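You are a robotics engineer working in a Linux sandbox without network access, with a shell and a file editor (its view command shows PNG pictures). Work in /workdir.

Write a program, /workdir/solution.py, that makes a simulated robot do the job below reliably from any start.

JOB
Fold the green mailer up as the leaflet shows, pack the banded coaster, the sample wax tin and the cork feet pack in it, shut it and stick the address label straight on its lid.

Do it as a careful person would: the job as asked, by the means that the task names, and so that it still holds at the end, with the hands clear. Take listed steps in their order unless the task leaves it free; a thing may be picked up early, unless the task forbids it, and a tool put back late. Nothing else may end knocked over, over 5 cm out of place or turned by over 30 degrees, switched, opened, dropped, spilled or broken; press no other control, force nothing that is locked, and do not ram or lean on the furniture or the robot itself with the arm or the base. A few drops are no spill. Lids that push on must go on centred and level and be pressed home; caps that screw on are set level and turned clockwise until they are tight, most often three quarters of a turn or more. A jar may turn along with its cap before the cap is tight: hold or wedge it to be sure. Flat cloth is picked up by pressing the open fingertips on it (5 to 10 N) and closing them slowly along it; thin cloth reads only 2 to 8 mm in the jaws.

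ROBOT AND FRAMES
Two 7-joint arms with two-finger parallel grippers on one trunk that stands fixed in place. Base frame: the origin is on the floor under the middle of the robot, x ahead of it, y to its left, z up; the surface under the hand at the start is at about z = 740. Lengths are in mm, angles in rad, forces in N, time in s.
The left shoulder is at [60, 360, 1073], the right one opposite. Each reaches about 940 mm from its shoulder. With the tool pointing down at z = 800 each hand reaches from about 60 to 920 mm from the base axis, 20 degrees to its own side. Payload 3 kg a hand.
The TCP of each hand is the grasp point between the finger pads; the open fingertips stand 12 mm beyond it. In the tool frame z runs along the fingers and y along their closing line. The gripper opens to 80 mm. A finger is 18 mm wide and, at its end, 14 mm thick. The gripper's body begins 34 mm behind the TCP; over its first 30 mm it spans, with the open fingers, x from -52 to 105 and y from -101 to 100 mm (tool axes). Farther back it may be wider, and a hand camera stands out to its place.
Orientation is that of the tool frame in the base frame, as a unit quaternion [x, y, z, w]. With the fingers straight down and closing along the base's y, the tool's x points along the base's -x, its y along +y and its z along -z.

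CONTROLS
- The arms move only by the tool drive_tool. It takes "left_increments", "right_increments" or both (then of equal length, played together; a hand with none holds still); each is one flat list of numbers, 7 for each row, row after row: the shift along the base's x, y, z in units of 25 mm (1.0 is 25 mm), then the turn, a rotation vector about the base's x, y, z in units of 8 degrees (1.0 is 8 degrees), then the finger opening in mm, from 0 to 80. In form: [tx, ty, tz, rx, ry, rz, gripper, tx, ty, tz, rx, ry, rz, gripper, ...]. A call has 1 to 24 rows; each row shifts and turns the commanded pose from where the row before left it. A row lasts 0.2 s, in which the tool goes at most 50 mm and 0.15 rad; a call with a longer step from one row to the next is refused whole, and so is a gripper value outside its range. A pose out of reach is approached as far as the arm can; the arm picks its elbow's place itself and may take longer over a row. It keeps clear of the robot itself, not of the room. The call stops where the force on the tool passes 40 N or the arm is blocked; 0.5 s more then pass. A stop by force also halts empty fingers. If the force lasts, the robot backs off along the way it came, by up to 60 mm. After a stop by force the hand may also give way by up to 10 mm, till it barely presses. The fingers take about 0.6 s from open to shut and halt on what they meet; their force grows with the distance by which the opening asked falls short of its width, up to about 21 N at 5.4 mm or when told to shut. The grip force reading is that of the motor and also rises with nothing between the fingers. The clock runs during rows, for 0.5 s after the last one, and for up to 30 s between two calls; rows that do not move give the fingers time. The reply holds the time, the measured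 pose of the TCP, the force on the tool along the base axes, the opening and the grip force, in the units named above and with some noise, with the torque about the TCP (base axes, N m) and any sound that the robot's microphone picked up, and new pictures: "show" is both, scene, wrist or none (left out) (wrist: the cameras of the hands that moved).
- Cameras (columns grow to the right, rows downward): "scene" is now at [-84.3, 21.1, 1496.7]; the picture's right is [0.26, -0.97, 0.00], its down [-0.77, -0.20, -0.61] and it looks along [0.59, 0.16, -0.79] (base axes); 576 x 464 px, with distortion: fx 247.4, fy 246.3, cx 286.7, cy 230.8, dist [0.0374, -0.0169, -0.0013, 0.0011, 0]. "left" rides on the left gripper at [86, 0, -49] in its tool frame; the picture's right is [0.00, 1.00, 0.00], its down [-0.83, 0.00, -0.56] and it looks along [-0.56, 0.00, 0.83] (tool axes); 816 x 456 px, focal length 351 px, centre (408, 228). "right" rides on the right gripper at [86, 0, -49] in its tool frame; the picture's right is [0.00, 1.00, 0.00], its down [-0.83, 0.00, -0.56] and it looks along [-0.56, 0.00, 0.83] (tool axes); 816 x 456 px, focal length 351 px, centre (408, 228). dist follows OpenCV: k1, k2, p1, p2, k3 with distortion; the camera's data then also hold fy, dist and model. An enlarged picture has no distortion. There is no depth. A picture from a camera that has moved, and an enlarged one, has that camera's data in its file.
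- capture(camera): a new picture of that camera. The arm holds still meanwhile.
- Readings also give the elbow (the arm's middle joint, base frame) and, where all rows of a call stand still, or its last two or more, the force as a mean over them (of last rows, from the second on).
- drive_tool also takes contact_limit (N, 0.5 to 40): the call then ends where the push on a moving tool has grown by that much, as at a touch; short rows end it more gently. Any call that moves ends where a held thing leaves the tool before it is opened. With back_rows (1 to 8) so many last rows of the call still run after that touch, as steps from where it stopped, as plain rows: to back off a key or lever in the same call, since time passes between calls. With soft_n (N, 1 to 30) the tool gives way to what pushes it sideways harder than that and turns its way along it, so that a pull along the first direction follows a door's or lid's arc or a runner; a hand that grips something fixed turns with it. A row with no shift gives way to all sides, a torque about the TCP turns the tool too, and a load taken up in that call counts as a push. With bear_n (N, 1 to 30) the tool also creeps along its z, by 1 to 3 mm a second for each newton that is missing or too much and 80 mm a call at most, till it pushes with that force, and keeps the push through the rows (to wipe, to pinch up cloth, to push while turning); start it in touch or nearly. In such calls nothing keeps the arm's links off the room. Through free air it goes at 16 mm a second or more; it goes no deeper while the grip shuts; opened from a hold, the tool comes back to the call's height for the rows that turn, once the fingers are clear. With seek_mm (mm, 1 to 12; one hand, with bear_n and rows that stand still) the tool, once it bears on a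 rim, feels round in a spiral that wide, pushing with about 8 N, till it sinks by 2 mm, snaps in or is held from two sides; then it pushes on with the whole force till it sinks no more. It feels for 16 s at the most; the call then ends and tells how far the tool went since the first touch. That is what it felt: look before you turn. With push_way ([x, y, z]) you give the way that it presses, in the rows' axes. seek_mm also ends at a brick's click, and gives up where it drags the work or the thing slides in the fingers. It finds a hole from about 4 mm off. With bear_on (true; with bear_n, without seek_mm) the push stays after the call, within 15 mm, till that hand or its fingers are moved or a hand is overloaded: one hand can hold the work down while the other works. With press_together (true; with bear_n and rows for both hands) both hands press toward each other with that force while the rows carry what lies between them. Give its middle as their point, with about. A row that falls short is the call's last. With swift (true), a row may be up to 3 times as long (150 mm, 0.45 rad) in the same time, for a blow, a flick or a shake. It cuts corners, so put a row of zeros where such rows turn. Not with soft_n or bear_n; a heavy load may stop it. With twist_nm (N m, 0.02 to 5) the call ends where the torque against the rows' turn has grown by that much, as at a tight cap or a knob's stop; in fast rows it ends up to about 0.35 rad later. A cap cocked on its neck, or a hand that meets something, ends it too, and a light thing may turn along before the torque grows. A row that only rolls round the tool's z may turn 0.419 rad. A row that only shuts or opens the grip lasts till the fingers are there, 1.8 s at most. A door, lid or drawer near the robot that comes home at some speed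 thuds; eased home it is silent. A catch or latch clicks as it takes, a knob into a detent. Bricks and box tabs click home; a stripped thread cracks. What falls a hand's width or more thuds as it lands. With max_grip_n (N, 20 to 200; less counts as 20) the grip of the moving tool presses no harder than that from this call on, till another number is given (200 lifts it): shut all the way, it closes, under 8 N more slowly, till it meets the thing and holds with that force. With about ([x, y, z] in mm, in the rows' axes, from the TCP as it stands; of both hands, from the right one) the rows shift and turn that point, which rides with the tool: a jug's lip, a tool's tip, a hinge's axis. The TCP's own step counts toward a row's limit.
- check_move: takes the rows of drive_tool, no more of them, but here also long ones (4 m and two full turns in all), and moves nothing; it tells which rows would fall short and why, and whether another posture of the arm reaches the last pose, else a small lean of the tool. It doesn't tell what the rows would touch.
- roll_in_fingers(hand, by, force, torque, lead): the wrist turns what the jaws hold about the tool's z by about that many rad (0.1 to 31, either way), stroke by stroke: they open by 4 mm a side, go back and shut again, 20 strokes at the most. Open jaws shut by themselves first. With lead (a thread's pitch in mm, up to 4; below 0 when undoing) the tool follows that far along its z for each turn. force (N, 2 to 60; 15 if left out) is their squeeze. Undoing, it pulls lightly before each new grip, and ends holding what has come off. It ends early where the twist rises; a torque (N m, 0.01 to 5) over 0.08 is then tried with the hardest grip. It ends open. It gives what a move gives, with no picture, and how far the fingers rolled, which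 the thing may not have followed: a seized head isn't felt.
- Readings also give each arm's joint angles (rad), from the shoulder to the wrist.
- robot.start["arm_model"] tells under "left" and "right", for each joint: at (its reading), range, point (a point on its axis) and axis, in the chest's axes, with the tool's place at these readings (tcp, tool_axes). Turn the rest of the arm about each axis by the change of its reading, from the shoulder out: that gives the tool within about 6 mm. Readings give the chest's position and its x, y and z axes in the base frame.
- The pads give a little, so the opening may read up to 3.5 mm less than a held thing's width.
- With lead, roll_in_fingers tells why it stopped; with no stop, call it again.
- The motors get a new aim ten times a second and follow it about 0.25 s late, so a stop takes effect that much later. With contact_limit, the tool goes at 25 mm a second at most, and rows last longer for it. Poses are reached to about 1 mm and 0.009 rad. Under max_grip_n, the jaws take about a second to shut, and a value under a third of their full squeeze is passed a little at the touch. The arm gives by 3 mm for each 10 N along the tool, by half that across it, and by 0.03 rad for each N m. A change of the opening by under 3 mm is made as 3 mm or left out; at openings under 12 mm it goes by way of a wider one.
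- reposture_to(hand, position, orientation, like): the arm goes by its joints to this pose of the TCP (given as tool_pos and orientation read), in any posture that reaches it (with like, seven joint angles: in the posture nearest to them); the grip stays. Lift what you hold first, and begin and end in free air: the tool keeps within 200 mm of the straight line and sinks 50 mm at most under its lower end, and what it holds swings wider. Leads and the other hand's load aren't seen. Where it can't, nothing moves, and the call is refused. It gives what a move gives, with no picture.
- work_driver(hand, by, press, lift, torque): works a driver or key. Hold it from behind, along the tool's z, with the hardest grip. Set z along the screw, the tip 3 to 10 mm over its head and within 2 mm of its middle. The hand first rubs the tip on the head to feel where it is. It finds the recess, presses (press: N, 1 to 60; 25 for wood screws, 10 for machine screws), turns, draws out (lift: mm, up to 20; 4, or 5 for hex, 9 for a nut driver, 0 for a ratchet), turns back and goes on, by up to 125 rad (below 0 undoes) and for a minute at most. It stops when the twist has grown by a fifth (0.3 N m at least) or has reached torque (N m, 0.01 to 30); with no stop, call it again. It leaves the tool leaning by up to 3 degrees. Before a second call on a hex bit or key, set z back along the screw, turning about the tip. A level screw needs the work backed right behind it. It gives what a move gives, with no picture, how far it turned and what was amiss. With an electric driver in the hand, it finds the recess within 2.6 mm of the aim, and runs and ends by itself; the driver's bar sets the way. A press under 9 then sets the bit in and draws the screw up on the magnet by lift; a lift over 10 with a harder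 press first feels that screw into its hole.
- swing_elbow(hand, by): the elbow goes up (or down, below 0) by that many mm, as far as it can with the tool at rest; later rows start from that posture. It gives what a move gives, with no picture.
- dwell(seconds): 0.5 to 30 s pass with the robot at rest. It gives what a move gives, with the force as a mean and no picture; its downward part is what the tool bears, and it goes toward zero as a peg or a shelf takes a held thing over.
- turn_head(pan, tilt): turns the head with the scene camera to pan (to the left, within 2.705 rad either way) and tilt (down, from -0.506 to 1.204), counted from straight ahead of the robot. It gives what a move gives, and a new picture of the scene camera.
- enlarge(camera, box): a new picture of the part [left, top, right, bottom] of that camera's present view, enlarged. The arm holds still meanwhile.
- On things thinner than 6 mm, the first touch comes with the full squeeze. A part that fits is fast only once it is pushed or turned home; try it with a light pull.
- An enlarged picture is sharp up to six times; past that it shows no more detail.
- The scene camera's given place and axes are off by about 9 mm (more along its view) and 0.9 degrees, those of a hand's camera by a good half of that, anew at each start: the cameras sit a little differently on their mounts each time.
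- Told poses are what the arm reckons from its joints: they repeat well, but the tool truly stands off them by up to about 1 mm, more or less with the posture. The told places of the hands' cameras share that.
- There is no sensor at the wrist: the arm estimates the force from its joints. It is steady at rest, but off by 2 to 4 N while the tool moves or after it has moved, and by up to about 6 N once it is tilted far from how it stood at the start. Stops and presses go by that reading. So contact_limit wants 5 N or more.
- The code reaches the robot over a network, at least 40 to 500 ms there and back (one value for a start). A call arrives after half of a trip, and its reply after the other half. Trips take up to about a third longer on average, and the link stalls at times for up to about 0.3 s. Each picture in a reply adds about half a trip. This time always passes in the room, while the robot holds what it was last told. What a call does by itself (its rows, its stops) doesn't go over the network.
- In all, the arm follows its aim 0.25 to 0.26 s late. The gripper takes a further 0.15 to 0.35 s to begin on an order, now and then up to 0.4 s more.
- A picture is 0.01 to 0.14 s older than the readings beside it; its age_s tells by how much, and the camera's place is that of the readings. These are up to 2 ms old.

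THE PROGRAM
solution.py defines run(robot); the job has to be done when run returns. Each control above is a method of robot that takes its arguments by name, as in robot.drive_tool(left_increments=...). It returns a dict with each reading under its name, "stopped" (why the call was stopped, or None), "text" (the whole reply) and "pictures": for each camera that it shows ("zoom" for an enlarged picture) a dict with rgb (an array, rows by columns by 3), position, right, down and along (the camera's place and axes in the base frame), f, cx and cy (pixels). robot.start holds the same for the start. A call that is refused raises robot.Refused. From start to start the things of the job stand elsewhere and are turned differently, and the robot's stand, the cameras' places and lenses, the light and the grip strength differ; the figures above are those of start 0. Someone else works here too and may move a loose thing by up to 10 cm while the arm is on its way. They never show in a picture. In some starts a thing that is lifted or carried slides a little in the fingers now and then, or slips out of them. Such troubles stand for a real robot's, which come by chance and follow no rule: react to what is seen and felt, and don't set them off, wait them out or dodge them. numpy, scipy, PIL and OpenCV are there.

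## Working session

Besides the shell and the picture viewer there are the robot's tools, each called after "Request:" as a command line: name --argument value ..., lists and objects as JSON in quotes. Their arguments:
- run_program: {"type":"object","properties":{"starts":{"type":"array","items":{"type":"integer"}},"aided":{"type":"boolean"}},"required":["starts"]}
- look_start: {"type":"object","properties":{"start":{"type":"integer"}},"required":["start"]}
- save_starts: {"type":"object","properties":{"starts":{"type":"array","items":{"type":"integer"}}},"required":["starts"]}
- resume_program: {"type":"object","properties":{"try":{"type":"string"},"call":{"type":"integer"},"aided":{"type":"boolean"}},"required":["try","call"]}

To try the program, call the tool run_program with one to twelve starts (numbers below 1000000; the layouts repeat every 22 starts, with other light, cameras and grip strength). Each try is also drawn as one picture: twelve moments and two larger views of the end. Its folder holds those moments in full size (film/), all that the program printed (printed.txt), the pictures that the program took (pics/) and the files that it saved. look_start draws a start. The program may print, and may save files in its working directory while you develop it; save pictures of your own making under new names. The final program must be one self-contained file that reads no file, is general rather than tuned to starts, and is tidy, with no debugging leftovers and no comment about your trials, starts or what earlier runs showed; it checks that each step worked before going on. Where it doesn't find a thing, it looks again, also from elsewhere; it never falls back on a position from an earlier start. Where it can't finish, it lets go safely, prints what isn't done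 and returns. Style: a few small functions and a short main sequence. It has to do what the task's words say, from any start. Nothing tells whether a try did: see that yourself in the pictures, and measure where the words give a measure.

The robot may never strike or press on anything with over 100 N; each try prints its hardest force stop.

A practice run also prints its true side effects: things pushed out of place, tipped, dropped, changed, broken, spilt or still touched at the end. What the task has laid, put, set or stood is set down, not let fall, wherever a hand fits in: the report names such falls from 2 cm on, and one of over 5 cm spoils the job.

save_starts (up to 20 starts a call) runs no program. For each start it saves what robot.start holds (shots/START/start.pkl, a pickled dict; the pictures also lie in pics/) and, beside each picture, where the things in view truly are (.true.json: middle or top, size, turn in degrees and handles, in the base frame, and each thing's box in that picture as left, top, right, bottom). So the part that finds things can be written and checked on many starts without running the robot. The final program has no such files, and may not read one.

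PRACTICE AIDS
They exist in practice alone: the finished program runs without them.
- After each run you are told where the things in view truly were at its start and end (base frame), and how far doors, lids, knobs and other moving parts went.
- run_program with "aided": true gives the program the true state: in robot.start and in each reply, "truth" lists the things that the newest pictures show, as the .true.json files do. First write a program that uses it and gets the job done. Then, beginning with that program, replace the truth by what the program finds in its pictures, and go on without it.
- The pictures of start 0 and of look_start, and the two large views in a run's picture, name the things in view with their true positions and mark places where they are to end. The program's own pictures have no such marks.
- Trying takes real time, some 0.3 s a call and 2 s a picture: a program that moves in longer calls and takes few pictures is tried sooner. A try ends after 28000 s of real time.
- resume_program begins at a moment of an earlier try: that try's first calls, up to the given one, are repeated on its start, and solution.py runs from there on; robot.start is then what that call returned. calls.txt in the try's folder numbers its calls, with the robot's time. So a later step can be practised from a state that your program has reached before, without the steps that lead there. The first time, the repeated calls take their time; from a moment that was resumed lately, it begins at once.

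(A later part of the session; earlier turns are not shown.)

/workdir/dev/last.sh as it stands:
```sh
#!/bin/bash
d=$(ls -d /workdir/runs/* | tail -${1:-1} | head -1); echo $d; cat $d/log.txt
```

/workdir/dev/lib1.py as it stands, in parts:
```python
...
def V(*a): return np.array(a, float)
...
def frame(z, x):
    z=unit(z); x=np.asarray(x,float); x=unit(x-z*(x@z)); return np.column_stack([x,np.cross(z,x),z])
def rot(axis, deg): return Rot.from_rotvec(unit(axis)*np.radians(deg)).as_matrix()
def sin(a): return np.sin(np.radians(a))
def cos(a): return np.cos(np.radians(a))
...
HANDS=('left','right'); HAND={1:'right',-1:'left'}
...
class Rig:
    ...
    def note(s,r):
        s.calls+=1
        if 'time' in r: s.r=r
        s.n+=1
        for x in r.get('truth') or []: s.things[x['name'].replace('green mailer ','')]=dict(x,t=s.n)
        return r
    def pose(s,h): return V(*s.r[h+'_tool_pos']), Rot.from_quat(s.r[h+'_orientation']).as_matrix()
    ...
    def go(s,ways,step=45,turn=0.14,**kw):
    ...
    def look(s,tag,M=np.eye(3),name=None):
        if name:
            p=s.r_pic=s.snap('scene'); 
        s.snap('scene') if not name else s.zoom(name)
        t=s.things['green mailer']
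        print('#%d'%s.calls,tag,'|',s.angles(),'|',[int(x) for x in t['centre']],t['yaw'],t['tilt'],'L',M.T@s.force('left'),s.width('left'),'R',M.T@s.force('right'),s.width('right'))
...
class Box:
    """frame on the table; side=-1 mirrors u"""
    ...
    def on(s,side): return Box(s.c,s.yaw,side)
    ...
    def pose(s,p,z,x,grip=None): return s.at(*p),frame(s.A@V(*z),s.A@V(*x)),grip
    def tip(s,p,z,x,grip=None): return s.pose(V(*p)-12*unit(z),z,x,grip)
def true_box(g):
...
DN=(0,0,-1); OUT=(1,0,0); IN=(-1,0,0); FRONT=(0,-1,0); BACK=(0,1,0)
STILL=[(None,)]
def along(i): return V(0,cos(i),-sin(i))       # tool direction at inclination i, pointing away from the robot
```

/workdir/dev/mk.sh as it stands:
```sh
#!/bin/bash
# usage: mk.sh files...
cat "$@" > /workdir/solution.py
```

Request:
run_program --starts '[1]' --aided true

```text
start 1: the program ran to its end; ended at 32 s after 27 calls; force stops 0; side effects: pk box back is still touched; picture: runs/024_start1/film.png
truly, at the start (base frame, mm): green mailer middle [410.0, 85.0, 741.0], turned -99.0 degrees; banded coaster middle [322.0, 318.0, 791.0], turned -90.0 degrees; green mailer inside top [414.0, 84.0, 743.0], turned -99.0 degrees; sample wax tin middle [341.0, 425.0, 748.0], turned -175.0 degrees; cork feet pack middle [503.0, 432.0, 748.0], turned 126.0 degrees; address label middle [426.0, -325.0, 815.0], turned -77.0 degrees; green mailer left inner wall middle [443.0, 292.0, 741.0], turned to 0.0 degrees (shut 90.0, open 0.0); green mailer left wall top middle [437.0, 257.0, 741.0], turned to 0.0 degrees (shut 90.0, open 0.0); coaster stand middle [322.0, 318.0, 748.0], turned -80.0 degrees; green mailer tuck flap middle [693.0, 40.0, 741.0], turned to -0.0 degrees (shut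 90.0, open 0.0); green mailer right lid wing middle [584.0, -61.0, 741.0], turned to 0.0 degrees (shut 90.0, open 0.0); green mailer left outer wall middle [432.0, 220.0, 741.0], turned to 0.0 degrees (shut 90.0, open 0.0); green mailer lid middle [601.0, 55.0, 741.0], turned to -0.0 degrees (shut 90.0, open 0.0); green mailer left front ear middle [335.0, 227.0, 741.0], turned to -0.0 degrees (shut 90.0, open 0.0); green mailer left back ear middle [525.0, 197.0, 741.0], turned to 0.0 degrees (shut 90.0, open 0.0); mailer leaflet middle [650.0, -335.0, 873.0], turned -94.0 degrees
truly, at the end (base frame, mm): green mailer middle [412.0, 84.0, 742.0], turned -99.0 degrees; banded coaster middle [322.0, 318.0, 791.0], turned -90.0 degrees; green mailer inside top [416.0, 83.0, 743.0], turned -99.0 degrees; sample wax tin middle [341.0, 425.0, 748.0], turned -175.0 degrees; cork feet pack middle [503.0, 432.0, 748.0], turned 126.0 degrees; address label middle [426.0, -325.0, 815.0], turned -77.0 degrees; green mailer back wall middle [509.0, 69.0, 741.0], turned to -0.0 degrees (shut 90.0, open 0.0); green mailer left back ear middle [527.0, 196.0, 742.0], turned to 0.1 degrees (shut 90.0, open 0.0); green mailer lid middle [603.0, 54.0, 741.0], turned to 0.1 degrees (shut 90.0, open 0.0); green mailer left lid wing middle [622.0, 170.0, 742.0], turned to 0.1 degrees (shut 90.0, open 0.0); green mailer left outer wall middle [433.0, 219.0, 742.0], turned to 0.0 degrees (shut 90.0, open 0.0); green mailer front wall middle [316.0, 98.0, 742.0], turned to 0.2 degrees (shut 90.0, open 0.0); green mailer right front ear middle [298.0, -29.0, 742.0], turned to -0.0 degrees (shut 90.0, open 0.0); green mailer right back ear middle [488.0, -58.0, 742.0], turned to 0.1 degrees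 (shut 90.0, open 0.0); green mailer right outer wall middle [391.0, -52.0, 742.0], turned to -0.0 degrees (shut 90.0, open 0.0); green mailer left wall top middle [438.0, 255.0, 742.0], turned to -0.0 degrees (shut 90.0, open 0.0)
truly, parts that move: green mailer left inner wall turns from 90 (shut) to 0 (open) degrees: 0 at the start, 0 to 0 on the way, 0 at the end; green mailer left wall top turns from 90 (shut) to 0 (open) degrees: 0 at the start, 0 to 0 on the way, -0 at the end; green mailer tuck flap turns from 90 (shut) to 0 (open) degrees: -0 at the start, -0 to -0 on the way, -0 at the end; green mailer right lid wing turns from 90 (shut) to 0 (open) degrees: 0 at the start, 0 to 0.1 on the way, 0.1 at the end; green mailer left outer wall turns from 90 (shut) to 0 (open) degrees: 0 at the start, 0 to 0 on the way, 0 at the end; green mailer lid turns from 90 (shut) to 0 (open) degrees: -0 at the start, -0 to 0.1 on the way, 0.1 at the end; green mailer left front ear turns from 90 (shut) to 0 (open) degrees: -0 at the start, -0 to -0 on the way, 0 at the end; green mailer left back ear turns from 90 (shut) to 0 (open) degrees: 0 at the start, 0 to 0.1 on the way, 0.1 at the end
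```

```bash
cd /workdir; dev/last.sh
```

```text
/workdir/runs/024_start1
#8 hold |  | [411, 85, 742] -99.0 0 L [-2.  -6.6 19.6] 80.0 R [-0.5  0.5  3.3] 70.0
#12 push |  | [411, 85, 742] -99.0 0 L [-2.1 -4.5 18.9] 80.0 R [ 0.  -5.9  7.3] 70.5
      grasp 2.3 [ -0.1 192.4  60. ]
#14 3 |  | [412, 84, 742] -99.0 0 L [-0.8 -2.6 20.8] 80.0 R [-1.7 -1.2  0.5] 70.0
      grasp 0.0 [ 61.9 -71.2  50. ]
#16 8 |  | [412, 84, 742] -99.0 0 L [-1.2 -2.5 20.6] 80.0 R [ 0.8 -1.7  1. ] 70.0
      grasp 0.1 [232.8 320.4 -80. ]
#18 15 |  | [412, 84, 742] -99.0 0 L [-1.3 -2.3 20.1] 80.0 R [-0.7 -0.6 -0.7] 70.0
      grasp 0.1 [  99.8  137.3 -120. ]
#20 22 |  | [412, 84, 742] -99.0 0 L [-0.9 -2.5 20.4] 80.0 R [-0.4 -0.3  2.8] 70.0
      grasp 0.0 [ 128.4   20.3 -130. ]
#22 28 |  | [412, 84, 742] -99.0 0 L [-1.  -2.2 19.8] 80.0 R [-0.2 -0.8  0.4] 70.0
      grasp 0.1 [ 43.6 108.2 -10. ]
#24 35 |  | [412, 84, 742] -99.0 0 L [-0.6 -2.  20. ] 80.0 R [-1.5 -0.9  1.4] 70.0
      grasp 0.1 [  33.3   45.8 -220. ]
NOTE 25 ['right hand out of reach, approached as far as the arm can: row 5 (row 5: the arm would meet the other arm; short by 5.0 mm and 0.0 rad)']
JOINTS [0.391, 0.648, 0.079, 1.986, 0.073, 0.84, -2.896] [0.892, 0.164, 0.072, 2.442, -0.768, 0.503, 0.227]
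#27 ABORT |  | [412, 84, 742] -99.0 0 L [-1.9  1.1 20.2] 80.0 R [-1.5 -1.1  1.2] 70.0
```

```bash
cd /workdir; cat > dev/cal.py <<'E'
def main(g):
    g.strict=False; rng=np.random.default_rng(1); out=[]
    def rp(side,c):
        lean=rot((1,0,0),side*rng.uniform(-8,40))@rot((0,1,0),rng.uniform(-25,25))
        a=rng.uniform(0,180); x=V(-cos(a),-side*sin(a),0)
        return c,lean@frame(DN,x)
    home=lambda s:(V(400,-s*300,1050),frame(DN,(0,-s,0)),70)
    for k in range(70):
        g.go({1:[home(1)],-1:[home(-1)]})
        s=1 if k%2 else -1
        c=V(rng.uniform(380,480),rng.uniform(-30,100),rng.uniform(960,1030))
        r=g.go({-s:[rp(-s,c)]})
        d=V(rng.uniform(-150,150),0,rng.uniform(-60,100))
        p,R=rp(s,c+d+V(0,-s*300,0))
        r=g.go({s:[(p,R)]})
        if 'other arm' not in r['text']: r=g.go({s:[(c+d+V(0,s*30,0),R)]},step=15)
        if 'other arm' in r['text'] or r['stopped']: out.append((r['left_joint angles'],r['right_joint angles'],r['stopped'],r['left_grip_width']))
        g.cmd={h:g.pose(h) for h in HANDS}
        p,R=g.pose(HAND[s]); g.go({s:[(p+V(0,-s*120,0),R)]})
        pickle.dump(out,open('cal.pkl','wb'))
E
dev/mk.sh dev/lib1.py dev/cal.py
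cat > dev/arm.py <<'E'
import numpy as np,pickle
from scipy.spatial.transform import Rotation as Rot
AM=pickle.load(open('/workdir/shots/1/start.pkl','rb'))['arm_model']
def _rot(a,t):
    K=np.array([[0,-a[2],a[1]],[a[2],0,-a[0]],[-a[1],a[0],0]]); return np.eye(3)+np.sin(t)*K+(1-np.cos(t))*K@K
MOD={h:dict(at=np.array(m['at']),P=np.array(m['point'])+[0,0,1073],A=np.array(m['axis'])/np.linalg.norm(m['axis'],axis=1)[:,None],tcp=np.array(m['tcp'])+[0,0,1073],T=Rot.from_matrix(np.array(m['tool_axes']).T).as_matrix(),rng=np.array(m['range'])) for h,m in AM.items()}
def fk(h,q):
    m=MOD[h]; R=np.eye(3); t=np.zeros(3); P=[];A=[]
    for p,a,d in zip(m['P'],m['A'],np.array(q)-m['at']):
        P.append(R@p+t); A.append(R@a); Q=_rot(a,d); t=t+R@(p-Q@p); R=R@Q
    return np.array(P),np.array(A),R@m['tcp']+t,R@m['T']
def ik(h,p,R,q0=None,j3=0.07):
    q=np.array([0.6,0.3,j3,2.1,0,0.8,-0.8] if q0 is None else q0,float); m=MOD[h]
    for it in range(100):
        P,A,t,T=fk(h,q); e=np.r_[(p-t)/300,Rot.from_matrix(R@T.T).as_rotvec(),0.05*(j3-q[2])]
        J=np.vstack([np.cross(A,t-P).T/300,A.T,0.05*np.eye(7)[2]])
        d=J.T@np.linalg.solve(J@J.T+1e-4*np.eye(7),e); q=np.clip(q+d*min(1,0.3/max(1e-9,abs(d).max())),*m['rng'].T)
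        if abs(d).max()<1e-4: break
    return q,np.linalg.norm(e[:6])*300
def caps(h,q):
    P,A,t,T=fk(h,q); x,y,z=T.T; f=A[4]*(1 if h=='right' else -1); s=A[5]; w=P[4]
    return {'elbow':(P[3]-60*A[3],P[3]+60*A[3],60),'fore':(w-310*f,w-210*f,60),'bulge':(w-200*f+80*s,w-20*f+80*s,28),'wrist':(w-10*s,w+70*s,50),
      'l6':(w,t-207*z,45),'l7':(t-270*z,t-130*z,44),'body':(t-70*z-72*y,t-70*z+72*y,33),'cam':(t-68*z+30*x,t-68*z+91*x,20),'fing':(t-15*z-40*y,t-15*z+40*y,18)}
def segd(a,b,c,d):
    t=np.linspace(0,1,13)[:,None]; p=a+(b-a)*t; e=d-c; s=np.clip((p-c)@e/(e@e),0,1)[:,None]; return np.linalg.norm(p-c-s*e,axis=1).min()
def gap(ql,qr,n=1):
    L=caps('left',ql);R=caps('right',qr)
    return sorted((round(segd(a[0],a[1],b[0],b[1])-a[2]-b[2]),k,l) for k,a in L.items() for l,b in R.items())[:n]
E
python -c "
import sys; sys.path.insert(0,'dev')
from arm import *
print(gap([0.391, 0.648, 0.079, 1.986, 0.073, 0.84, -2.896],[0.892, 0.164, 0.072, 2.442, -0.768, 0.503, 0.227],4))"
```

```text
[(63, 'wrist', 'body'), (76, 'l6', 'body'), (98, 'elbow', 'l7'), (101, 'wrist', 'fing')]
```

Request:
run_program --starts '[1]' --aided true

```text
start 1: the program ran to its end; ended at 892 s after 351 calls; force stops 37, the hardest at 60 N; side effects: none; picture: runs/025_start1/film.png
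truly, at the start (base frame, mm): green mailer middle [410.0, 85.0, 741.0], turned -99.0 degrees; banded coaster middle [322.0, 318.0, 791.0], turned -90.0 degrees; green mailer inside top [414.0, 84.0, 743.0], turned -99.0 degrees; sample wax tin middle [341.0, 425.0, 748.0], turned -175.0 degrees; cork feet pack middle [503.0, 432.0, 748.0], turned 126.0 degrees; address label middle [426.0, -325.0, 815.0], turned -77.0 degrees; green mailer left inner wall middle [443.0, 292.0, 741.0], turned to 0.0 degrees (shut 90.0, open 0.0); green mailer left wall top middle [437.0, 257.0, 741.0], turned to 0.0 degrees (shut 90.0, open 0.0); coaster stand middle [322.0, 318.0, 748.0], turned -80.0 degrees; green mailer tuck flap middle [693.0, 40.0, 741.0], turned to -0.0 degrees (shut 90.0, open 0.0); green mailer right lid wing middle [584.0, -61.0, 741.0], turned to 0.0 degrees (shut 90.0, open 0.0); green mailer left outer wall middle [432.0, 220.0, 741.0], turned to 0.0 degrees (shut 90.0, open 0.0); green mailer lid middle [601.0, 55.0, 741.0], turned to -0.0 degrees (shut 90.0, open 0.0); green mailer left front ear middle [335.0, 227.0, 741.0], turned to -0.0 degrees (shut 90.0, open 0.0); green mailer left back ear middle [525.0, 197.0, 741.0], turned to 0.0 degrees (shut 90.0, open 0.0); mailer leaflet middle [650.0, -335.0, 873.0], turned -94.0 degrees
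truly, at the end (base frame, mm): green mailer middle [410.0, 85.0, 741.0], turned -99.0 degrees; banded coaster middle [322.0, 318.0, 791.0], turned -90.0 degrees; green mailer inside top [414.0, 84.0, 743.0], turned -99.0 degrees; sample wax tin middle [341.0, 425.0, 748.0], turned -175.0 degrees; cork feet pack middle [503.0, 432.0, 748.0], turned 126.0 degrees; address label middle [426.0, -325.0, 815.0], turned -77.0 degrees; green mailer back wall middle [507.0, 70.0, 741.0], turned to -0.0 degrees (shut 90.0, open 0.0); green mailer front wall middle [314.0, 100.0, 741.0], turned to 0.0 degrees (shut 90.0, open 0.0); green mailer right outer wall middle [389.0, -50.0, 741.0], turned to 0.0 degrees (shut 90.0, open 0.0); green mailer right back ear middle [485.0, -57.0, 741.0], turned to 0.0 degrees (shut 90.0, open 0.0); green mailer left outer wall middle [432.0, 220.0, 741.0], turned to 0.0 degrees (shut 90.0, open 0.0); green mailer left back ear middle [525.0, 197.0, 741.0], turned to 0.0 degrees (shut 90.0, open 0.0); green mailer lid middle [601.0, 55.0, 741.0], turned to -0.0 degrees (shut 90.0, open 0.0); green mailer right wall top middle [383.0, -87.0, 741.0], turned to 0.0 degrees (shut 90.0, open 0.0); green mailer right front ear middle [295.0, -27.0, 741.0], turned to -0.0 degrees (shut 90.0, open 0.0); green mailer left wall top middle [437.0, 257.0, 741.0], turned to 0.0 degrees (shut 90.0, open 0.0)
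truly, parts that move: green mailer left inner wall turns from 90 (shut) to 0 (open) degrees: 0 at the start, 0 to 0 on the way, 0 at the end; green mailer left wall top turns from 90 (shut) to 0 (open) degrees: 0 at the start, 0 to 0 on the way, 0 at the end; green mailer tuck flap turns from 90 (shut) to 0 (open) degrees: -0 at the start, -0 to -0 on the way, -0 at the end; green mailer right lid wing turns from 90 (shut) to 0 (open) degrees: 0 at the start, 0 to 0 on the way, 0 at the end; green mailer left outer wall turns from 90 (shut) to 0 (open) degrees: 0 at the start, 0 to 0 on the way, 0 at the end; green mailer lid turns from 90 (shut) to 0 (open) degrees: -0 at the start, -0 to -0 on the way, -0 at the end; green mailer left front ear turns from 90 (shut) to 0 (open) degrees: -0 at the start, -0 to -0 on the way, -0 at the end; green mailer left back ear turns from 90 (shut) to 0 (open) degrees: 0 at the start, 0 to 0 on the way, 0 at the end
```

```bash
cd /workdir; d=$(ls -d runs/* | tail -1); python -c "
import sys; sys.path.insert(0,'dev')
from arm import *
import collections
D=pickle.load(open('$d/cal.pkl','rb')); C=collections.defaultdict(list)
for l,r,s,w in D:
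    g=gap(l,r)[0]; C[g[1:]].append(g[0] if not s else str(g[0])+'!')
for k in sorted(C): print(k,C[k])
"; grep -o "would meet[a-z' ]*" $d/log.txt | sort | uniq -c
```

```text
('body', 'body') ['-9!', '4!', '4!', '-4!', '0!', '-7!', 29, '9!', '3!', '12!', '7!', '34!', '5!', '-7!', '30!', '10!', -8, '7!', '28!', -2, '-5!', 5, 28, '-12!', '6!', '3!', '6!', '-12!', '4!']
('body', 'fing') [23, '9!', 4, 2, '-1!', '19!', 40, '1!', '7!', '23!', 10, -3]
('body', 'l7') [9, 9, 2]
('fing', 'body') ['10!', '-2!', -17, '11!', '5!', '-5!', 5, 4, '-15!', -10]
('l7', 'body') [15, 4, 4, 22, '9!']
     34 would meet the other arm
      4 would meet the robot's body
```

```bash
cd /workdir; d=$(ls -d runs/* | tail -1); python -c "
import sys; sys.path.insert(0,'dev')
from arm import *
import collections
D=pickle.load(open('$d/cal.pkl','rb'))
print(collections.Counter(str(x[2])[:60] for x in D))
np.set_printoptions(precision=0,suppress=True)
for h,q in (('left',[0.391, 0.648, 0.079, 1.986, 0.073, 0.84, -2.896]),('right',[0.892, 0.164, 0.072, 2.442, -0.768, 0.503, 0.227])):
    P,A,t,T=fk(h,q); print(h,t,P[3:],A[4:6]*100)
"; grep NOTE $d/log.txt | head -12 | cut -c1-330
```

```text
Counter({'None': 22, 'stopped in row 20 (left hand): the force on the tool passed ': 4, 'stopped in row 19 (left hand): the force on the tool passed ': 4, 'stopped in row 16 (left hand): the force on the tool passed ': 3, 'stopped in row 17 (left hand): the force on the tool passed ': 3, 'stopped in row 21 (left hand): the force on the tool passed ': 3, 'stopped in row 18 (left hand): the force on the tool passed ': 3, 'stopped in row 16 (right hand): the force on the tool passed': 2, 'stopped in row 13 (right hand): the force on the tool passed': 2, 'stopped in row 18 (right hand): the force on the tool passed':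 2, 'stopped in row 21 (right hand): the force on the tool passed': 2, 'stopped in row 14 (right hand): the force on the tool passed': 1, 'stopped in row 22 (left hand): the force on the tool passed ': 1, 'stopped in row 13 (left hand): the force on the tool passed ': 1, 'stopped in row 17 (right hand): the force on the tool passed': 1, 'stopped in row 15 (left hand): the force on the tool passed ': 1, 'stopped in row 20 (right hand): the force on the tool passed': 1, 'stopped in row 15 (right hand): the force on the tool passed': 1, 'stopped in row 19 (right hand): the force on the tool passed': 1, 'stopped in row 22 (right hand): the force on the tool passed': 1})
left [528. 107. 757.] [[ 295.  256. 1275.]
 [ 521.  130.  981.]
 [ 521.  130.  981.]
 [ 561.  102.  851.]] [[-42.  25.  87.]
 [ 38.  92.  -8.]]
right [357.  43. 882.] [[ 139. -253. 1371.]
 [ 288.  -32. 1083.]
 [ 288.  -32. 1083.]
 [ 322.   49.  976.]] [[ 28.  43. -86.]
 [-93.  -8. -35.]]
NOTE 9 ['stopped in row 14 (right hand): the force on the tool passed its limit at 55 N (the readings are from after the stop) (hand on the other arm); the com']
NOTE 14 ['stopped in row 20 (left hand): the force on the tool passed its limit at 59 N (the readings are from after the stop) (hand on the other arm); the comm']
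NOTE 19 ['right hand out of reach, approached as far as the arm can: row 18 (row 18: the arm would meet the other arm; short by 6.0 mm and 0.0 rad)']
NOTE 24 ['stopped in row 16 (right hand): the force on the tool passed its limit at 40 N (the readings are from after the stop); the commanded pose is now the m']
NOTE 34 ['stopped in row 22 (left hand): the force on the tool passed its limit at 48 N (the readings are from after the stop) (hand on the other arm); the comm']
NOTE 39 ['right hand out of reach, approached as far as the arm can: row 16 (row 16: the arm would meet the other arm; short by 8.0 mm and 0.0 rad)']
NOTE 44 ['stopped in row 13 (left hand): the force on the tool passed its limit at 40 N (the readings are from after the stop); the commanded pose is now the me']
NOTE 49 ['right hand out of reach, approached as far as the arm can: row 20 (row 20: the arm would meet the other arm; short by 14.0 mm and 0.0 rad)']
NOTE 54 ['stopped in row 17 (right hand): the force on the tool passed its limit at 41 N (the readings are from after the stop) (hand on the other arm); the com']
NOTE 59 ['stopped in row 16 (left hand): the force on the tool passed its limit at 51 N (the readings are from after the stop) (hand on the other arm); the comm']
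NOTE 64 ['stopped in row 13 (right hand): the force on the tool passed its limit at 40 N (the readings are from after the stop); the commanded pose is now the m']
NOTE 69 ['right hand out of reach, approached as far as the arm can: row 19 (row 19: the arm would meet the other arm; short by 5.0 mm and 0.0 rad)']
```

```bash
cd /workdir; ls runs/024_start1/film runs/024_start1; python -c "
from PIL import Image
import glob
fs=sorted(glob.glob('runs/024_start1/film/*')); print(Image.open(fs[-1]).size)"
```

```text
runs/024_start1:
calls.txt
film
film.png
log.txt
pics
printed.txt
solution.py
z01.png

runs/024_start1/film:
00_0s.png
01_10s.png
02_14s.png
03_19s.png
04_20s.png
05_22s.png
06_24s.png
07_26s.png
08_28s.png
09_30s.png
10_32s.png
11_32s.png
(640, 400)
```

View /workdir/runs/024_start1/z01.png

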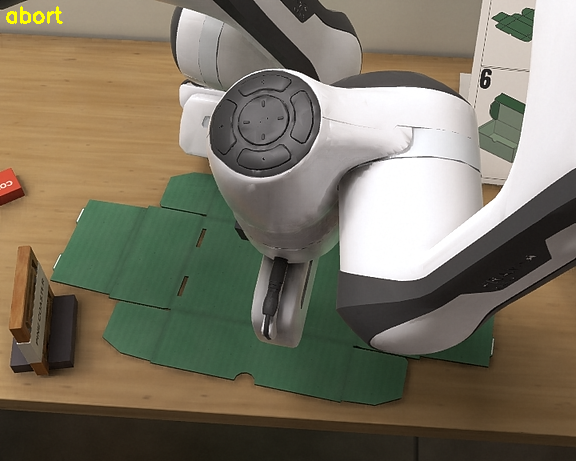

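```bash
cd /workdir; sed -i "s/s=A\[5\]; w=P\[4\]/s=A[5]*(1 if h=='right' else -1); w=P[4]/" dev/arm.py; d=$(ls -d runs/* | tail -1); python -c "
import sys; sys.path.insert(0,'dev')
from arm import *
import collections
print(gap([0.391, 0.648, 0.079, 1.986, 0.073, 0.84, -2.896],[0.892, 0.164, 0.072, 2.442, -0.768, 0.503, 0.227],4))
D=pickle.load(open('$d/cal.pkl','rb')); C=collections.defaultdict(list)
for l,r,s,w in D:
    g=gap(l,r)[0]; C[g[1:]].append(g[0] if not s else str(g[0])+'!')
for k in sorted(C): print(k,C[k])
"
```

```text
[(18, 'wrist', 'body'), (32, 'bulge', 'body'), (65, 'wrist', 'fing'), (76, 'l6', 'body')]
('body', 'body') ['-9!', '4!', '4!', '-4!', '0!', '-7!', 29, '9!', '3!', '12!', '7!', '34!', '5!', '-7!', '30!', '10!', -8, '7!', '28!', -2, '-5!', 5, '-12!', '6!', '3!', '6!', '-12!', '4!']
('body', 'fing') ['9!', 4, 2, '-1!', '19!', '1!', '7!', '23!', 10, -3]
('body', 'l7') [9, 9, 2]
('fing', 'body') ['10!', '-2!', -17, '11!', '5!', '-5!', 5, 4, '-15!', -10]
('l7', 'body') [4, 4, '9!']
('wrist', 'body') [5, 15, 3]
('wrist', 'l7') [14, 15]
```

```bash
cd /workdir; cat > dev/plan.py <<'E'
import sys,json,glob
sys.path.insert(0,'/workdir/dev')
from arm import *
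exec(open('/workdir/dev/lib1.py').read())
LAY=[]
for k in range(12):
    T={}
    for f in glob.glob(f'/workdir/shots/{k}/pics/*.true.json'):
        for t in json.load(open(f))['things']: T[t['name']]=t
    LAY.append(T)
def box(k): m=LAY[k]['green mailer']; return Box(m['centre'],m['yaw'])
def sol(h,pose):
    q=np.array([0.6,0.3,0.07,2.1,0,0.8,-0.8]); best=None
    for j7 in (-0.8,-2.4,0.8):
        q[6]=j7; r=ik(h,pose[0],pose[1],q)
        if best is None or r[1]<best[1]: best=r
        if r[1]<1: break
    return best
def pair(f,tag='',lays=range(12)):
    out=[]
    for k in lays:
        l,r=f(box(k)); ql,el=sol('left',l); qr,er=sol('right',r); g=gap(ql,qr)[0]
        out.append('%d%s%s'%(g[0],'' if g[0]>30 else g[1][0]+g[2][0],'' if max(el,er)<2 else '!L'*int(el>2)+'!R'*int(er>2)))
    print(tag,' '.join(out))
E
cat > /tmp/p.py <<'E'
exec(open('/workdir/dev/plan.py').read())
BH=V(0,63.8,1.45)
def wall_grip(b,u,incl,tilt=0,grip=0,dv=0,dz=0):
    hinge=BH-127.6*along(tilt)+V(u,dv,dz)
    return b.pose(hinge-52*along(incl),along(incl),OUT,grip)
print([(int(box(k).c[0]),int(box(k).c[1]),int(box(k).yaw)) for k in range(12)])
for S in (1,-1):
  for U,HU,tilt,incl in ((50,40,62,68),(50,40,45,62),(70,50,45,62),(80,60,45,62),(80,60,62,68)):
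    def f(b):
        s=wall_grip(b.on(S),U,incl,tilt); h=b.on(-S).tip((HU,108,3),along(110),BACK)
        return (h,s) if S==1 else (s,h)
    pair(f,str((S,U,HU,tilt,incl)))
E
python /tmp/p.py
```

```text
[(469, 180, -64), (410, 85, -99), (491, 54, -98), (497, -46, -65), (387, 52, -81), (527, -107, -69), (411, 77, -110), (489, 59, -64), (521, -11, -75), (404, 36, -80), (556, -48, -72), (512, -67, -75)]
(1, 50, 40, 62, 68) -1wb -7wb -6wb 24wb 0wb 29wb -8wb 11wb 11wb 2wb 19wb 18wb
(1, 50, 40, 45, 62) 35 33 33 52 36 57 34 43 43 37 48 48
(1, 70, 50, 45, 62) 52 47 47 73 53 78 46 62 62 55 69 68
(1, 80, 60, 45, 62) 65 58 59 88 66 93 57 76 77 68 83 82
(1, 80, 60, 62, 68) 38 28wb 29wb 66 40 72 24wb 52 53 42 61 60
(-1, 50, 40, 62, 68) -14bw!R 15bw 10bw -14bb 0bw -15bb 22bw -14bb -7bb -2bw -17bb -9bb
(-1, 50, 40, 45, 62) 13bw!R 45 42 19le 35 10le 51 22bb 30bb 34 21bb 33
(-1, 70, 50, 45, 62) 35!R 65 61 35 53 24le 71 40 47 51 37 46
(-1, 80, 60, 45, 62) 50!R 80 76 46 66 33 86 53 58 64 49 57
(-1, 80, 60, 62, 68) 30bw!R 57 52 21bb 39 18bb 64 26bw 27bw 37 23bb 25bw
```

```bash
cd /workdir; cat > dev/f3.py <<'E'
FH=V(0,-63.8,1.45); BH=V(0,63.8,1.45)
def wall_grip(b,u,incl,tilt=0,grip=0,dv=0,dz=0):
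    hinge=BH-127.6*along(tilt)+V(u,dv,dz)
    return b.pose(hinge-52*along(incl),along(incl),OUT,grip)
def main(g):
    b=true_box(g); S=1; H=-1; M=b.M; U=60
    g.go({H:[b.on(H).pose((300,0,270),DN,FRONT)]})
    def edge(phi,press,incl=87,dz=0):
        z=along(incl); n=V(0,sin(incl),cos(incl)); E=BH-(194-press)*along(phi)+V(U,0,dz)
        return b.pose(E-12*z+35*n,z,OUT,70)
    g.go({S:[edge(0,-6,dz=150)]}); g.go({S:[edge(0,-6,dz=20)]})
    h=b.on(H); z=along(110)
    g.go({H:[h.tip((220,80,230),DN,OUT),h.tip((40,130,100),z,BACK),h.tip((40,108,20),z,BACK)]}); g.go({H:[h.tip((40,108,7.5),z,BACK)]},step=4)
    g.go({H:STILL*3},bear_n=27,bear_on=True,push_way=[0,0,-1]); g.look('hold',M)
    def st(tag,name=None):
        g.look(tag,M,name); print('      grasp',g.r['right_grasp_force'],'off',M.T@(g.pose('right')[0]-g.cmd['right'][0]))
    g.go({S:[edge(0,-6,dz=0.8)]},step=4)
    g.go({S:STILL*3},bear_n=6,push_way=[0,0,-1])
    g.go({S:[edge(0,3,dz=0.8)]},step=1.5,bear_n=6,push_way=[0,0,-1]); st('push')
    a0=0
    for a in (3,8,15,22,28,35):
        g.go({S:[edge(a,3,87-22*a/35,dz=0.8)]},step=4,bear_n=7,push_way=list(M@along((a0+a)/2))); st(a); a0=a
    g.go({S:[wall_grip(b,U,63,48,70)]},step=5); st('in','in')
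    g.go({S:[(None,None,0)]}); st('grip','grip')
    g.go({H:[h.tip((40,140,90),z,BACK),h.tip((280,100,260),DN,OUT)]}); st('H off','off')
E
dev/mk.sh dev/lib1.py dev/f3.py
```

```text
(no output)
```

Request:
run_program --starts '[1]' --aided true

```text
start 1: the program ran to its end; ended at 38 s after 33 calls; force stops 0; side effects: none; picture: runs/026_start1/film.png
truly, at the start (base frame, mm): green mailer middle [410.0, 85.0, 741.0], turned -99.0 degrees; banded coaster middle [322.0, 318.0, 791.0], turned -90.0 degrees; green mailer inside top [414.0, 84.0, 743.0], turned -99.0 degrees; sample wax tin middle [341.0, 425.0, 748.0], turned -175.0 degrees; cork feet pack middle [503.0, 432.0, 748.0], turned 126.0 degrees; address label middle [426.0, -325.0, 815.0], turned -77.0 degrees; green mailer left inner wall middle [443.0, 292.0, 741.0], turned to 0.0 degrees (shut 90.0, open 0.0); green mailer left wall top middle [437.0, 257.0, 741.0], turned to 0.0 degrees (shut 90.0, open 0.0); coaster stand middle [322.0, 318.0, 748.0], turned -80.0 degrees; green mailer tuck flap middle [693.0, 40.0, 741.0], turned to -0.0 degrees (shut 90.0, open 0.0); green mailer right lid wing middle [584.0, -61.0, 741.0], turned to 0.0 degrees (shut 90.0, open 0.0); green mailer left outer wall middle [432.0, 220.0, 741.0], turned to 0.0 degrees (shut 90.0, open 0.0); green mailer lid middle [601.0, 55.0, 741.0], turned to -0.0 degrees (shut 90.0, open 0.0); green mailer left front ear middle [335.0, 227.0, 741.0], turned to -0.0 degrees (shut 90.0, open 0.0); green mailer left back ear middle [525.0, 197.0, 741.0], turned to 0.0 degrees (shut 90.0, open 0.0); mailer leaflet middle [650.0, -335.0, 873.0], turned -94.0 degrees
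truly, at the end (base frame, mm): green mailer middle [413.0, 83.0, 742.0], turned -99.0 degrees; banded coaster middle [322.0, 318.0, 791.0], turned -90.0 degrees; green mailer inside top [417.0, 83.0, 743.0], turned -99.0 degrees; sample wax tin middle [341.0, 425.0, 748.0], turned -175.0 degrees; cork feet pack middle [503.0, 432.0, 748.0], turned 126.0 degrees; address label middle [426.0, -325.0, 815.0], turned -77.0 degrees; green mailer front wall middle [317.0, 98.0, 742.0], turned to -0.3 degrees (shut 90.0, open 0.0); green mailer right front ear middle [299.0, -30.0, 742.0], turned to -0.0 degrees (shut 90.0, open 0.0); green mailer right outer wall middle [393.0, -52.0, 742.0], turned to 0.0 degrees (shut 90.0, open 0.0); green mailer back wall middle [510.0, 69.0, 742.0], turned to 0.1 degrees (shut 90.0, open 0.0); green mailer right inner wall middle [382.0, -125.0, 742.0], turned to 0.0 degrees (shut 90.0, open 0.0); green mailer right back ear middle [489.0, -58.0, 742.0], turned to 0.1 degrees (shut 90.0, open 0.0); green mailer left front ear middle [337.0, 225.0, 742.0], turned to -0.0 degrees (shut 90.0, open 0.0); green mailer left outer wall middle [433.0, 219.0, 742.0], turned to 0.2 degrees (shut 90.0, open 0.0); green mailer left back ear middle [527.0, 196.0, 742.0], turned to 0.1 degrees (shut 90.0, open 0.0); green mailer left wall top middle [439.0, 255.0, 742.0], turned to -0.0 degrees (shut 90.0, open 0.0)
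truly, parts that move: green mailer left inner wall turns from 90 (shut) to 0 (open) degrees: 0 at the start, 0 to 0 on the way, 0 at the end; green mailer left wall top turns from 90 (shut) to 0 (open) degrees: 0 at the start, 0 to 0 on the way, -0 at the end; green mailer tuck flap turns from 90 (shut) to 0 (open) degrees: -0 at the start, -0 to -0 on the way, -0 at the end; green mailer right lid wing turns from 90 (shut) to 0 (open) degrees: 0 at the start, 0 to 0.1 on the way, 0.1 at the end; green mailer left outer wall turns from 90 (shut) to 0 (open) degrees: 0 at the start, 0 to 0.3 on the way, 0.2 at the end; green mailer lid turns from 90 (shut) to 0 (open) degrees: -0 at the start, -0 to 0.3 on the way, 0.2 at the end; green mailer left front ear turns from 90 (shut) to 0 (open) degrees: -0 at the start, -0 to -0 on the way, -0 at the end; green mailer left back ear turns from 90 (shut) to 0 (open) degrees: 0 at the start, 0 to 0.1 on the way, 0.1 at the end
```

```bash
cd /workdir; dev/last.sh
```

```text
/workdir/runs/026_start1
#8 hold |  | [411, 85, 742] -99.0 0 L [-0.9 -7.7 26.9] 79.7 R [0.5 0.2 3.7] 70.0
#12 push |  | [411, 85, 742] -99.0 0 L [-0.6 -6.9 26. ] 79.7 R [ 3.1 -7.8  6.2] 70.6
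      grasp 1.8 off [ 0.1 -2.3 -1.6]
#14 3 | BW=2 | [412, 84, 744] -99.0 2 L [-2.5 -5.2 26. ] 79.7 R [ 1.5 -3.6 -0.1] 70.4
      grasp 1.3 off [ 0.9 -0.8 -3.5]
#16 8 | BW=6 FW=2 | [413, 84, 749] -99.0 7 L [-2.3 -4.4 26.9] 79.7 R [ 1.7 -8.5  0.4] 70.8
      grasp 3.2 off [ 1.3 -0.2 -3. ]
#18 15 | BW=12 FW=6 | [414, 83, 755] -99.0 12 L [-1.7 -3.2 25.3] 79.7 R [ 3.3 -7.4  1.4] 71.0
      grasp 3.8 off [ 1.2  0.3 -3.4]
SHORT right [ 9.1 -1.5 -4.8] 0 [ 0.9  0.3  0.   2.5 -0.8  0.4  0.3]
#20 22 |  | [413, 83, 742] -99.0 0 L [-1.6 -3.4 26.8] 79.7 R [ 1.4 -0.6  2.9] 70.0
      grasp 0.0 off [ 0.1  9.2 -4.8]
SHORT right [16.  -2.2 -8.7] 0 [ 1.   0.2  0.   2.5 -0.9  0.4  0.3]
#22 28 |  | [413, 83, 742] -99.0 0 L [-1.9 -3.6 27. ] 79.7 R [ 0.2 -1.7  0.7] 70.0
      grasp 0.0 off [0. 0. 0.]
SHORT right [15.7 -2.3 -8.7] 0 [ 1.   0.2 -0.   2.5 -0.9  0.5  0.4]
#24 35 |  | [413, 83, 742] -99.0 0 L [-1.8 -3.  26.3] 79.7 R [-0.8  0.9  1.6] 70.0
      grasp 0.1 off [0. 0. 0.]
#27 in |  | [413, 83, 742] -99.0 0 L [-1.7 -3.3 26.4] 79.7 R [ 1.1 -0.   0.6] 70.0
      grasp 0.0 off [ 0.3 -0.2 -0.8]
#30 grip |  | [413, 83, 742] -99.0 0 L [-1.6 -3.2 26.4] 79.7 R [ 1.1 -0.2  1.3] 0.0
      grasp 32.1 off [ 0.2 -0.3 -0.4]
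SHORT left [ -1.3   0.6 -12.9] 0 [ 0.2 -0.1 -0.2  2.4 -0.   0.9 -1.7]
#33 H off |  | [413, 83, 742] -99.0 0 L [ 0.2 -0.1 -0.9] 80.0 R [1.5 0.4 1.7] 0.0
      grasp 32.1 off [ 0.1  0.2 -0.7]
```

```bash
cd /workdir; cat > dev/f4.py <<'E'
FH=V(0,-63.8,1.45); BH=V(0,63.8,1.45)
def main(g):
    b=true_box(g); S=1; H=-1; M=b.M; U=60
    g.go({H:[b.on(H).pose((300,0,270),DN,FRONT)]})
    def edge(phi,press,incl=87,dz=0.8,roll=0,yaw=0):
        z=along(incl); n=V(0,sin(incl),cos(incl)); E=BH-(194-press)*along(phi)+V(U-9,0,dz)
        Q=rot(z,yaw)@rot(n,roll)
        return b.pose(E+Q@(-12*z+35*n+V(9,0,0)),Q@z,Q@V(*OUT),70)
    g.go({S:[edge(0,-6,dz=150)]}); g.go({S:[edge(0,-6,dz=20)]})
    h=b.on(H); z=along(110)
    g.go({H:[h.tip((220,80,230),DN,OUT),h.tip((40,130,100),z,BACK),h.tip((40,108,20),z,BACK)]}); g.go({H:[h.tip((40,108,7.5),z,BACK)]},step=4)
    g.go({H:STILL*3},bear_n=27,bear_on=True,push_way=[0,0,-1]); g.look('hold',M)
    def st(tag,name=None): g.look(tag,M,name)
    for var in 'ABCDE':
        g.look('--'+var,M); b=true_box(g); g.cmd['right']=g.pose('right')
        g.go({S:[edge(0,-8,dz=10)]}); g.go({S:[edge(0,-6)]},step=4)
        g.go({S:STILL*3},bear_n=6,push_way=[0,0,-1])
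        g.go({S:[edge(0,3.5)]},step=1.5,bear_n=6,push_way=[0,0,-1]); st('push')
        kw=dict(bear_n=8,push_way=list(M@along(10))); aa=(6,12,18,22); roll=0
        if var=='A': g.go({S:[edge(a,3.5,87-0.6*a) for a in aa]},step=11,**kw); i=87-0.6*22
        if var=='B': g.go({S:[edge(a,3.5) for a in aa]},step=11,**kw); i=87
        if var=='C': g.go({S:[edge(a,3.5,87+0.6*a) for a in aa[:3]]},step=11,**kw); i=98
        if var=='D':
            roll=20; i=87-0.6*22
            g.go({S:[edge(2,3.5,yaw=2),edge(3.5,3.5,yaw=2,roll=roll),edge(4,3.5,yaw=-3,roll=roll)]},step=4,**kw); st('rolled','rolled')
            g.go({S:[edge(a,3.5,87-0.6*a,roll=roll,yaw=-3) for a in aa]},step=11,**kw)
        if var=='E': g.go({S:[edge(a,4+a/7,87-0.6*a) for a in aa]},step=11); i=87-0.6*22
        st('up'); g.note(g.robot.dwell(seconds=3)); st('3s'); g.note(g.robot.dwell(seconds=10)); st('13s')
        g.cmd['right']=g.pose('right'); g.go({S:[edge(20,-25,i,roll=roll)]})
E
dev/mk.sh dev/lib1.py dev/f4.py
```

```text
(no output)
```

Request:
run_program --starts '[1]' --aided true

```text
start 1: the program ran to its end; ended at 132 s after 76 calls; force stops 0; side effects: pk box back is still touched; picture: runs/027_start1/film.png
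truly, at the start (base frame, mm): green mailer middle [410.0, 85.0, 741.0], turned -99.0 degrees; banded coaster middle [322.0, 318.0, 791.0], turned -90.0 degrees; green mailer inside top [414.0, 84.0, 743.0], turned -99.0 degrees; sample wax tin middle [341.0, 425.0, 748.0], turned -175.0 degrees; cork feet pack middle [503.0, 432.0, 748.0], turned 126.0 degrees; address label middle [426.0, -325.0, 815.0], turned -77.0 degrees; green mailer left inner wall middle [443.0, 292.0, 741.0], turned to 0.0 degrees (shut 90.0, open 0.0); green mailer left wall top middle [437.0, 257.0, 741.0], turned to 0.0 degrees (shut 90.0, open 0.0); coaster stand middle [322.0, 318.0, 748.0], turned -80.0 degrees; green mailer tuck flap middle [693.0, 40.0, 741.0], turned to -0.0 degrees (shut 90.0, open 0.0); green mailer right lid wing middle [584.0, -61.0, 741.0], turned to 0.0 degrees (shut 90.0, open 0.0); green mailer left outer wall middle [432.0, 220.0, 741.0], turned to 0.0 degrees (shut 90.0, open 0.0); green mailer lid middle [601.0, 55.0, 741.0], turned to -0.0 degrees (shut 90.0, open 0.0); green mailer left front ear middle [335.0, 227.0, 741.0], turned to -0.0 degrees (shut 90.0, open 0.0); green mailer left back ear middle [525.0, 197.0, 741.0], turned to 0.0 degrees (shut 90.0, open 0.0); mailer leaflet middle [650.0, -335.0, 873.0], turned -94.0 degrees
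truly, at the end (base frame, mm): green mailer middle [416.0, 80.0, 746.0], turned -97.0 degrees; banded coaster middle [322.0, 318.0, 791.0], turned -90.0 degrees; green mailer inside top [420.0, 80.0, 747.0], turned -97.0 degrees; sample wax tin middle [341.0, 425.0, 748.0], turned -175.0 degrees; cork feet pack middle [503.0, 432.0, 748.0], turned 126.0 degrees; address label middle [426.0, -325.0, 815.0], turned -77.0 degrees; green mailer back wall middle [513.0, 68.0, 741.0], turned to 3.7 degrees (shut 90.0, open 0.0); green mailer left back ear middle [528.0, 196.0, 742.0], turned to 0.2 degrees (shut 90.0, open 0.0); green mailer lid middle [608.0, 56.0, 742.0], turned to 0.4 degrees (shut 90.0, open 0.0); green mailer front wall middle [320.0, 93.0, 752.0], turned to 0.5 degrees (shut 90.0, open 0.0); green mailer right front ear middle [305.0, -35.0, 752.0], turned to -0.1 degrees (shut 90.0, open 0.0); green mailer left lid wing middle [624.0, 172.0, 742.0], turned to 0.4 degrees (shut 90.0, open 0.0); green mailer left outer wall middle [434.0, 216.0, 746.0], turned to 0.4 degrees (shut 90.0, open 0.0); green mailer right outer wall middle [399.0, -56.0, 746.0], turned to 0.1 degrees (shut 90.0, open 0.0); green mailer right back ear middle [495.0, -60.0, 742.0], turned to 0.1 degrees (shut 90.0, open 0.0); green mailer left wall top middle [438.0, 253.0, 746.0], turned to -0.0 degrees (shut 90.0, open 0.0)
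truly, parts that move: green mailer left inner wall turns from 90 (shut) to 0 (open) degrees: 0 at the start, 0 to 0 on the way, 0 at the end; green mailer left wall top turns from 90 (shut) to 0 (open) degrees: 0 at the start, 0 to 0 on the way, -0 at the end; green mailer tuck flap turns from 90 (shut) to 0 (open) degrees: -0 at the start, -0 to -0 on the way, -0 at the end; green mailer right lid wing turns from 90 (shut) to 0 (open) degrees: 0 at the start, 0 to 0.2 on the way, 0.2 at the end; green mailer left outer wall turns from 90 (shut) to 0 (open) degrees: 0 at the start, 0 to 0.7 on the way, 0.4 at the end; green mailer lid turns from 90 (shut) to 0 (open) degrees: -0 at the start, -0 to 0.4 on the way, 0.4 at the end; green mailer left front ear turns from 90 (shut) to 0 (open) degrees: -0 at the start, -0 to -0 on the way, -0 at the end; green mailer left back ear turns from 90 (shut) to 0 (open) degrees: 0 at the start, 0 to 0.2 on the way, 0.2 at the end
```

```bash
cd /workdir; dev/last.sh | grep -v SHORT
```

```text
/workdir/runs/027_start1
#8 hold |  | [411, 85, 742] -99.0 0 L [-0.9 -7.7 26.9] 79.7 R [0.5 0.2 3.7] 70.0
#9 --A |  | [411, 85, 742] -99.0 0 L [-0.9 -7.7 26.9] 79.7 R [0.5 0.2 3.7] 70.0
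#14 push |  | [411, 85, 742] -99.0 0 L [-1.3 -8.4 29.2] 79.7 R [ 0.6 -8.2  8.2] 70.8
#16 up |  | [413, 83, 742] -99.0 0 L [-1.5 -1.5 26.5] 79.8 R [-0.9 -1.8  0. ] 70.0
#18 3s |  | [413, 83, 742] -99.0 0 L [-1.1 -1.7 27.1] 79.8 R [-0.9 -1.7  0. ] 70.0
#20 13s |  | [413, 83, 742] -99.0 0 L [-1.  -1.7 26.9] 79.8 R [-0.8 -1.8  0. ] 70.0
#22 --B |  | [413, 83, 742] -99.0 0 L [-0.9 -1.1 25.8] 79.8 R [ 0.9 -0.8  2.5] 70.0
#27 push |  | [413, 83, 742] -99.0 0 L [-0.9 -1.1 26.5] 79.8 R [ 1.3 -9.9  6.6] 71.0
#29 up | BW=18 FW=6 | [417, 82, 762] -98.0 19 L [-0.4  0.  25.6] 79.8 R [ 2.8 -5.7  3.3] 70.7
#31 3s | BW=18 FW=6 | [417, 82, 762] -98.0 19 L [-0.3  0.2 25.7] 79.8 R [ 2.8 -5.6  3.3] 70.7
#33 13s | BW=18 FW=6 | [418, 82, 762] -98.0 19 L [-0.6  0.4 25.4] 79.8 R [ 2.5 -5.5  3.2] 70.7
#35 --C | BW=3 | [414, 83, 745] -98.0 3 L [-0.   0.3 25.4] 79.8 R [0.5 1.5 1. ] 70.0
#40 push |  | [414, 83, 742] -98.0 1 L [ 0.8 -0.2 25.6] 79.8 R [ -0.4 -10.9   5.6] 70.7
#42 up | BW=16 FW=4 | [417, 82, 760] -98.0 16 L [-0.   1.5 26.7] 79.8 R [ 1.5 -7.1  2.5] 70.7
#44 3s | BW=16 FW=4 | [417, 82, 760] -98.0 16 L [-0.   1.3 27.3] 79.8 R [ 1.4 -6.9  1.8] 70.7
#46 13s | BW=16 FW=4 | [417, 82, 760] -98.0 16 L [ 0.1  1.5 27.2] 79.9 R [ 1.2 -6.6  1.6] 70.7
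#48 --D | BW=3 | [415, 82, 745] -98.0 3 L [-0.2  1.7 26.4] 79.9 R [-1.2 -1.2  1.4] 70.0
#53 push |  | [414, 82, 742] -98.0 0 L [ 0.1  1.5 26.9] 79.9 R [ 0.9 -9.1  8.7] 70.7
#56 rolled | BW=2 FW=2 | [415, 81, 744] -98.0 3 L [ 0.6  2.6 26.9] 79.9 R [ 2.2 -9.3  2.8] 71.0
#58 up | BW=20 FW=6 | [419, 80, 764] -97.0 20 L [ 0.4  3.5 24.7] 79.9 R [-2.1 -6.7  2. ] 70.6
#60 3s | BW=20 FW=6 | [419, 80, 764] -98.0 20 L [ 0.8  3.3 25.8] 79.9 R [-1.5 -6.5  2. ] 70.5
#62 13s | BW=20 FW=6 | [419, 80, 764] -98.0 20 L [ 0.7  3.2 25.8] 79.9 R [-1.5 -6.5  2. ] 70.5
#64 --E | BW=4 | [415, 81, 746] -98.0 4 L [-0.2  0.2 29.9] 79.9 R [-1.1  2.5 -0.2] 70.0
#69 push |  | [415, 81, 742] -98.0 0 L [-0.2  1.6 26.8] 79.9 R [ 1.3 -9.   5.6] 70.9
#71 up | BW=20 FW=7 | [420, 80, 764] -97.0 20 L [-0.2  3.7 25.6] 79.9 R [  1.1 -11.6   2.9] 71.2
#73 3s | BW=20 FW=7 | [420, 80, 764] -97.0 20 L [-0.3  3.9 26.1] 79.9 R [  1.  -11.7   3. ] 71.2
#75 13s | BW=20 FW=7 | [420, 80, 764] -97.0 20 L [-0.3  3.9 25.8] 79.9 R [  0.8 -11.4   3. ] 71.1
```

```bash
cd /workdir; cat > dev/f3.py <<'E'
FH=V(0,-63.8,1.45); BH=V(0,63.8,1.45)
def wall_grip(b,u,incl,tilt=0,grip=0,dv=0,dz=0):
    hinge=BH-127.6*along(tilt)+V(u,dv,dz)
    return b.pose(hinge-52*along(incl),along(incl),OUT,grip)
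def main(g):
    b=true_box(g); S=1; H=-1; M=b.M; U=60
    g.go({H:[b.on(H).pose((300,0,270),DN,FRONT)]})
    def edge(phi,press,incl=87,dz=0.8,d=0):
        z=along(incl); n=V(0,sin(incl),cos(incl)); E=BH-(194-press)*along(phi)+V(U,0,dz)
        return b.pose(E+(d-12)*z+35*n,z,OUT,70)
    g.go({S:[edge(0,-6,dz=150)]}); g.go({S:[edge(0,-6,dz=20)]})
    h=b.on(H); z=along(110)
    g.go({H:[h.tip((220,80,230),DN,OUT),h.tip((40,130,100),z,BACK),h.tip((40,108,20),z,BACK)]}); g.go({H:[h.tip((40,108,7.5),z,BACK)]},step=4)
    g.go({H:STILL*3},bear_n=27,bear_on=True,push_way=[0,0,-1]); g.look('hold',M)
    def st(tag,name=None):
        g.look(tag,M,name); print('      grasp',g.r['right_grasp_force'],'off',M.T@(g.pose('right')[0]-g.cmd['right'][0]))
    g.go({S:[edge(0,-6)]},step=4)
    g.go({S:STILL*3},bear_n=6,push_way=[0,0,-1])
    g.go({S:[edge(0,3.5)]},step=1.5,bear_n=6,push_way=[0,0,-1]); st('push')
    g.go({S:[edge(a,3.5+a/10) for a in (6,12,18,24,30)]},step=11,bear_n=8,push_way=list(M@along(10))); st('up')
    g.cmd['right']=g.pose('right')
    g.go({S:[edge(20,-5),edge(20,-25)]},step=11); st('rel'); b=true_box(g)
    b.c=b.c+M@V(0,-63.8*(1-cos(g.things['green mailer']['tilt'])),0)
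    g.go({S:[edge(12,-25,70),edge(3,-10,70,d=0),edge(8,0,70,d=15)]},step=15); st('under')
    g.go({S:[edge(20,1,68,d=15),edge(33,2,65,d=15)]},step=11); st(33)
    g.go({S:[wall_grip(b,U,63,48,70)]},step=5); st('in','in')
    g.go({S:[(None,None,0)]}); st('grip','grip')
    g.cmd['left']=g.pose('left')
    g.go({H:[h.tip((40,140,90),z,BACK),h.tip((280,100,260),DN,OUT)]}); st('H off','off')
E
dev/mk.sh dev/lib1.py dev/f3.py
```

```text
(no output)
```

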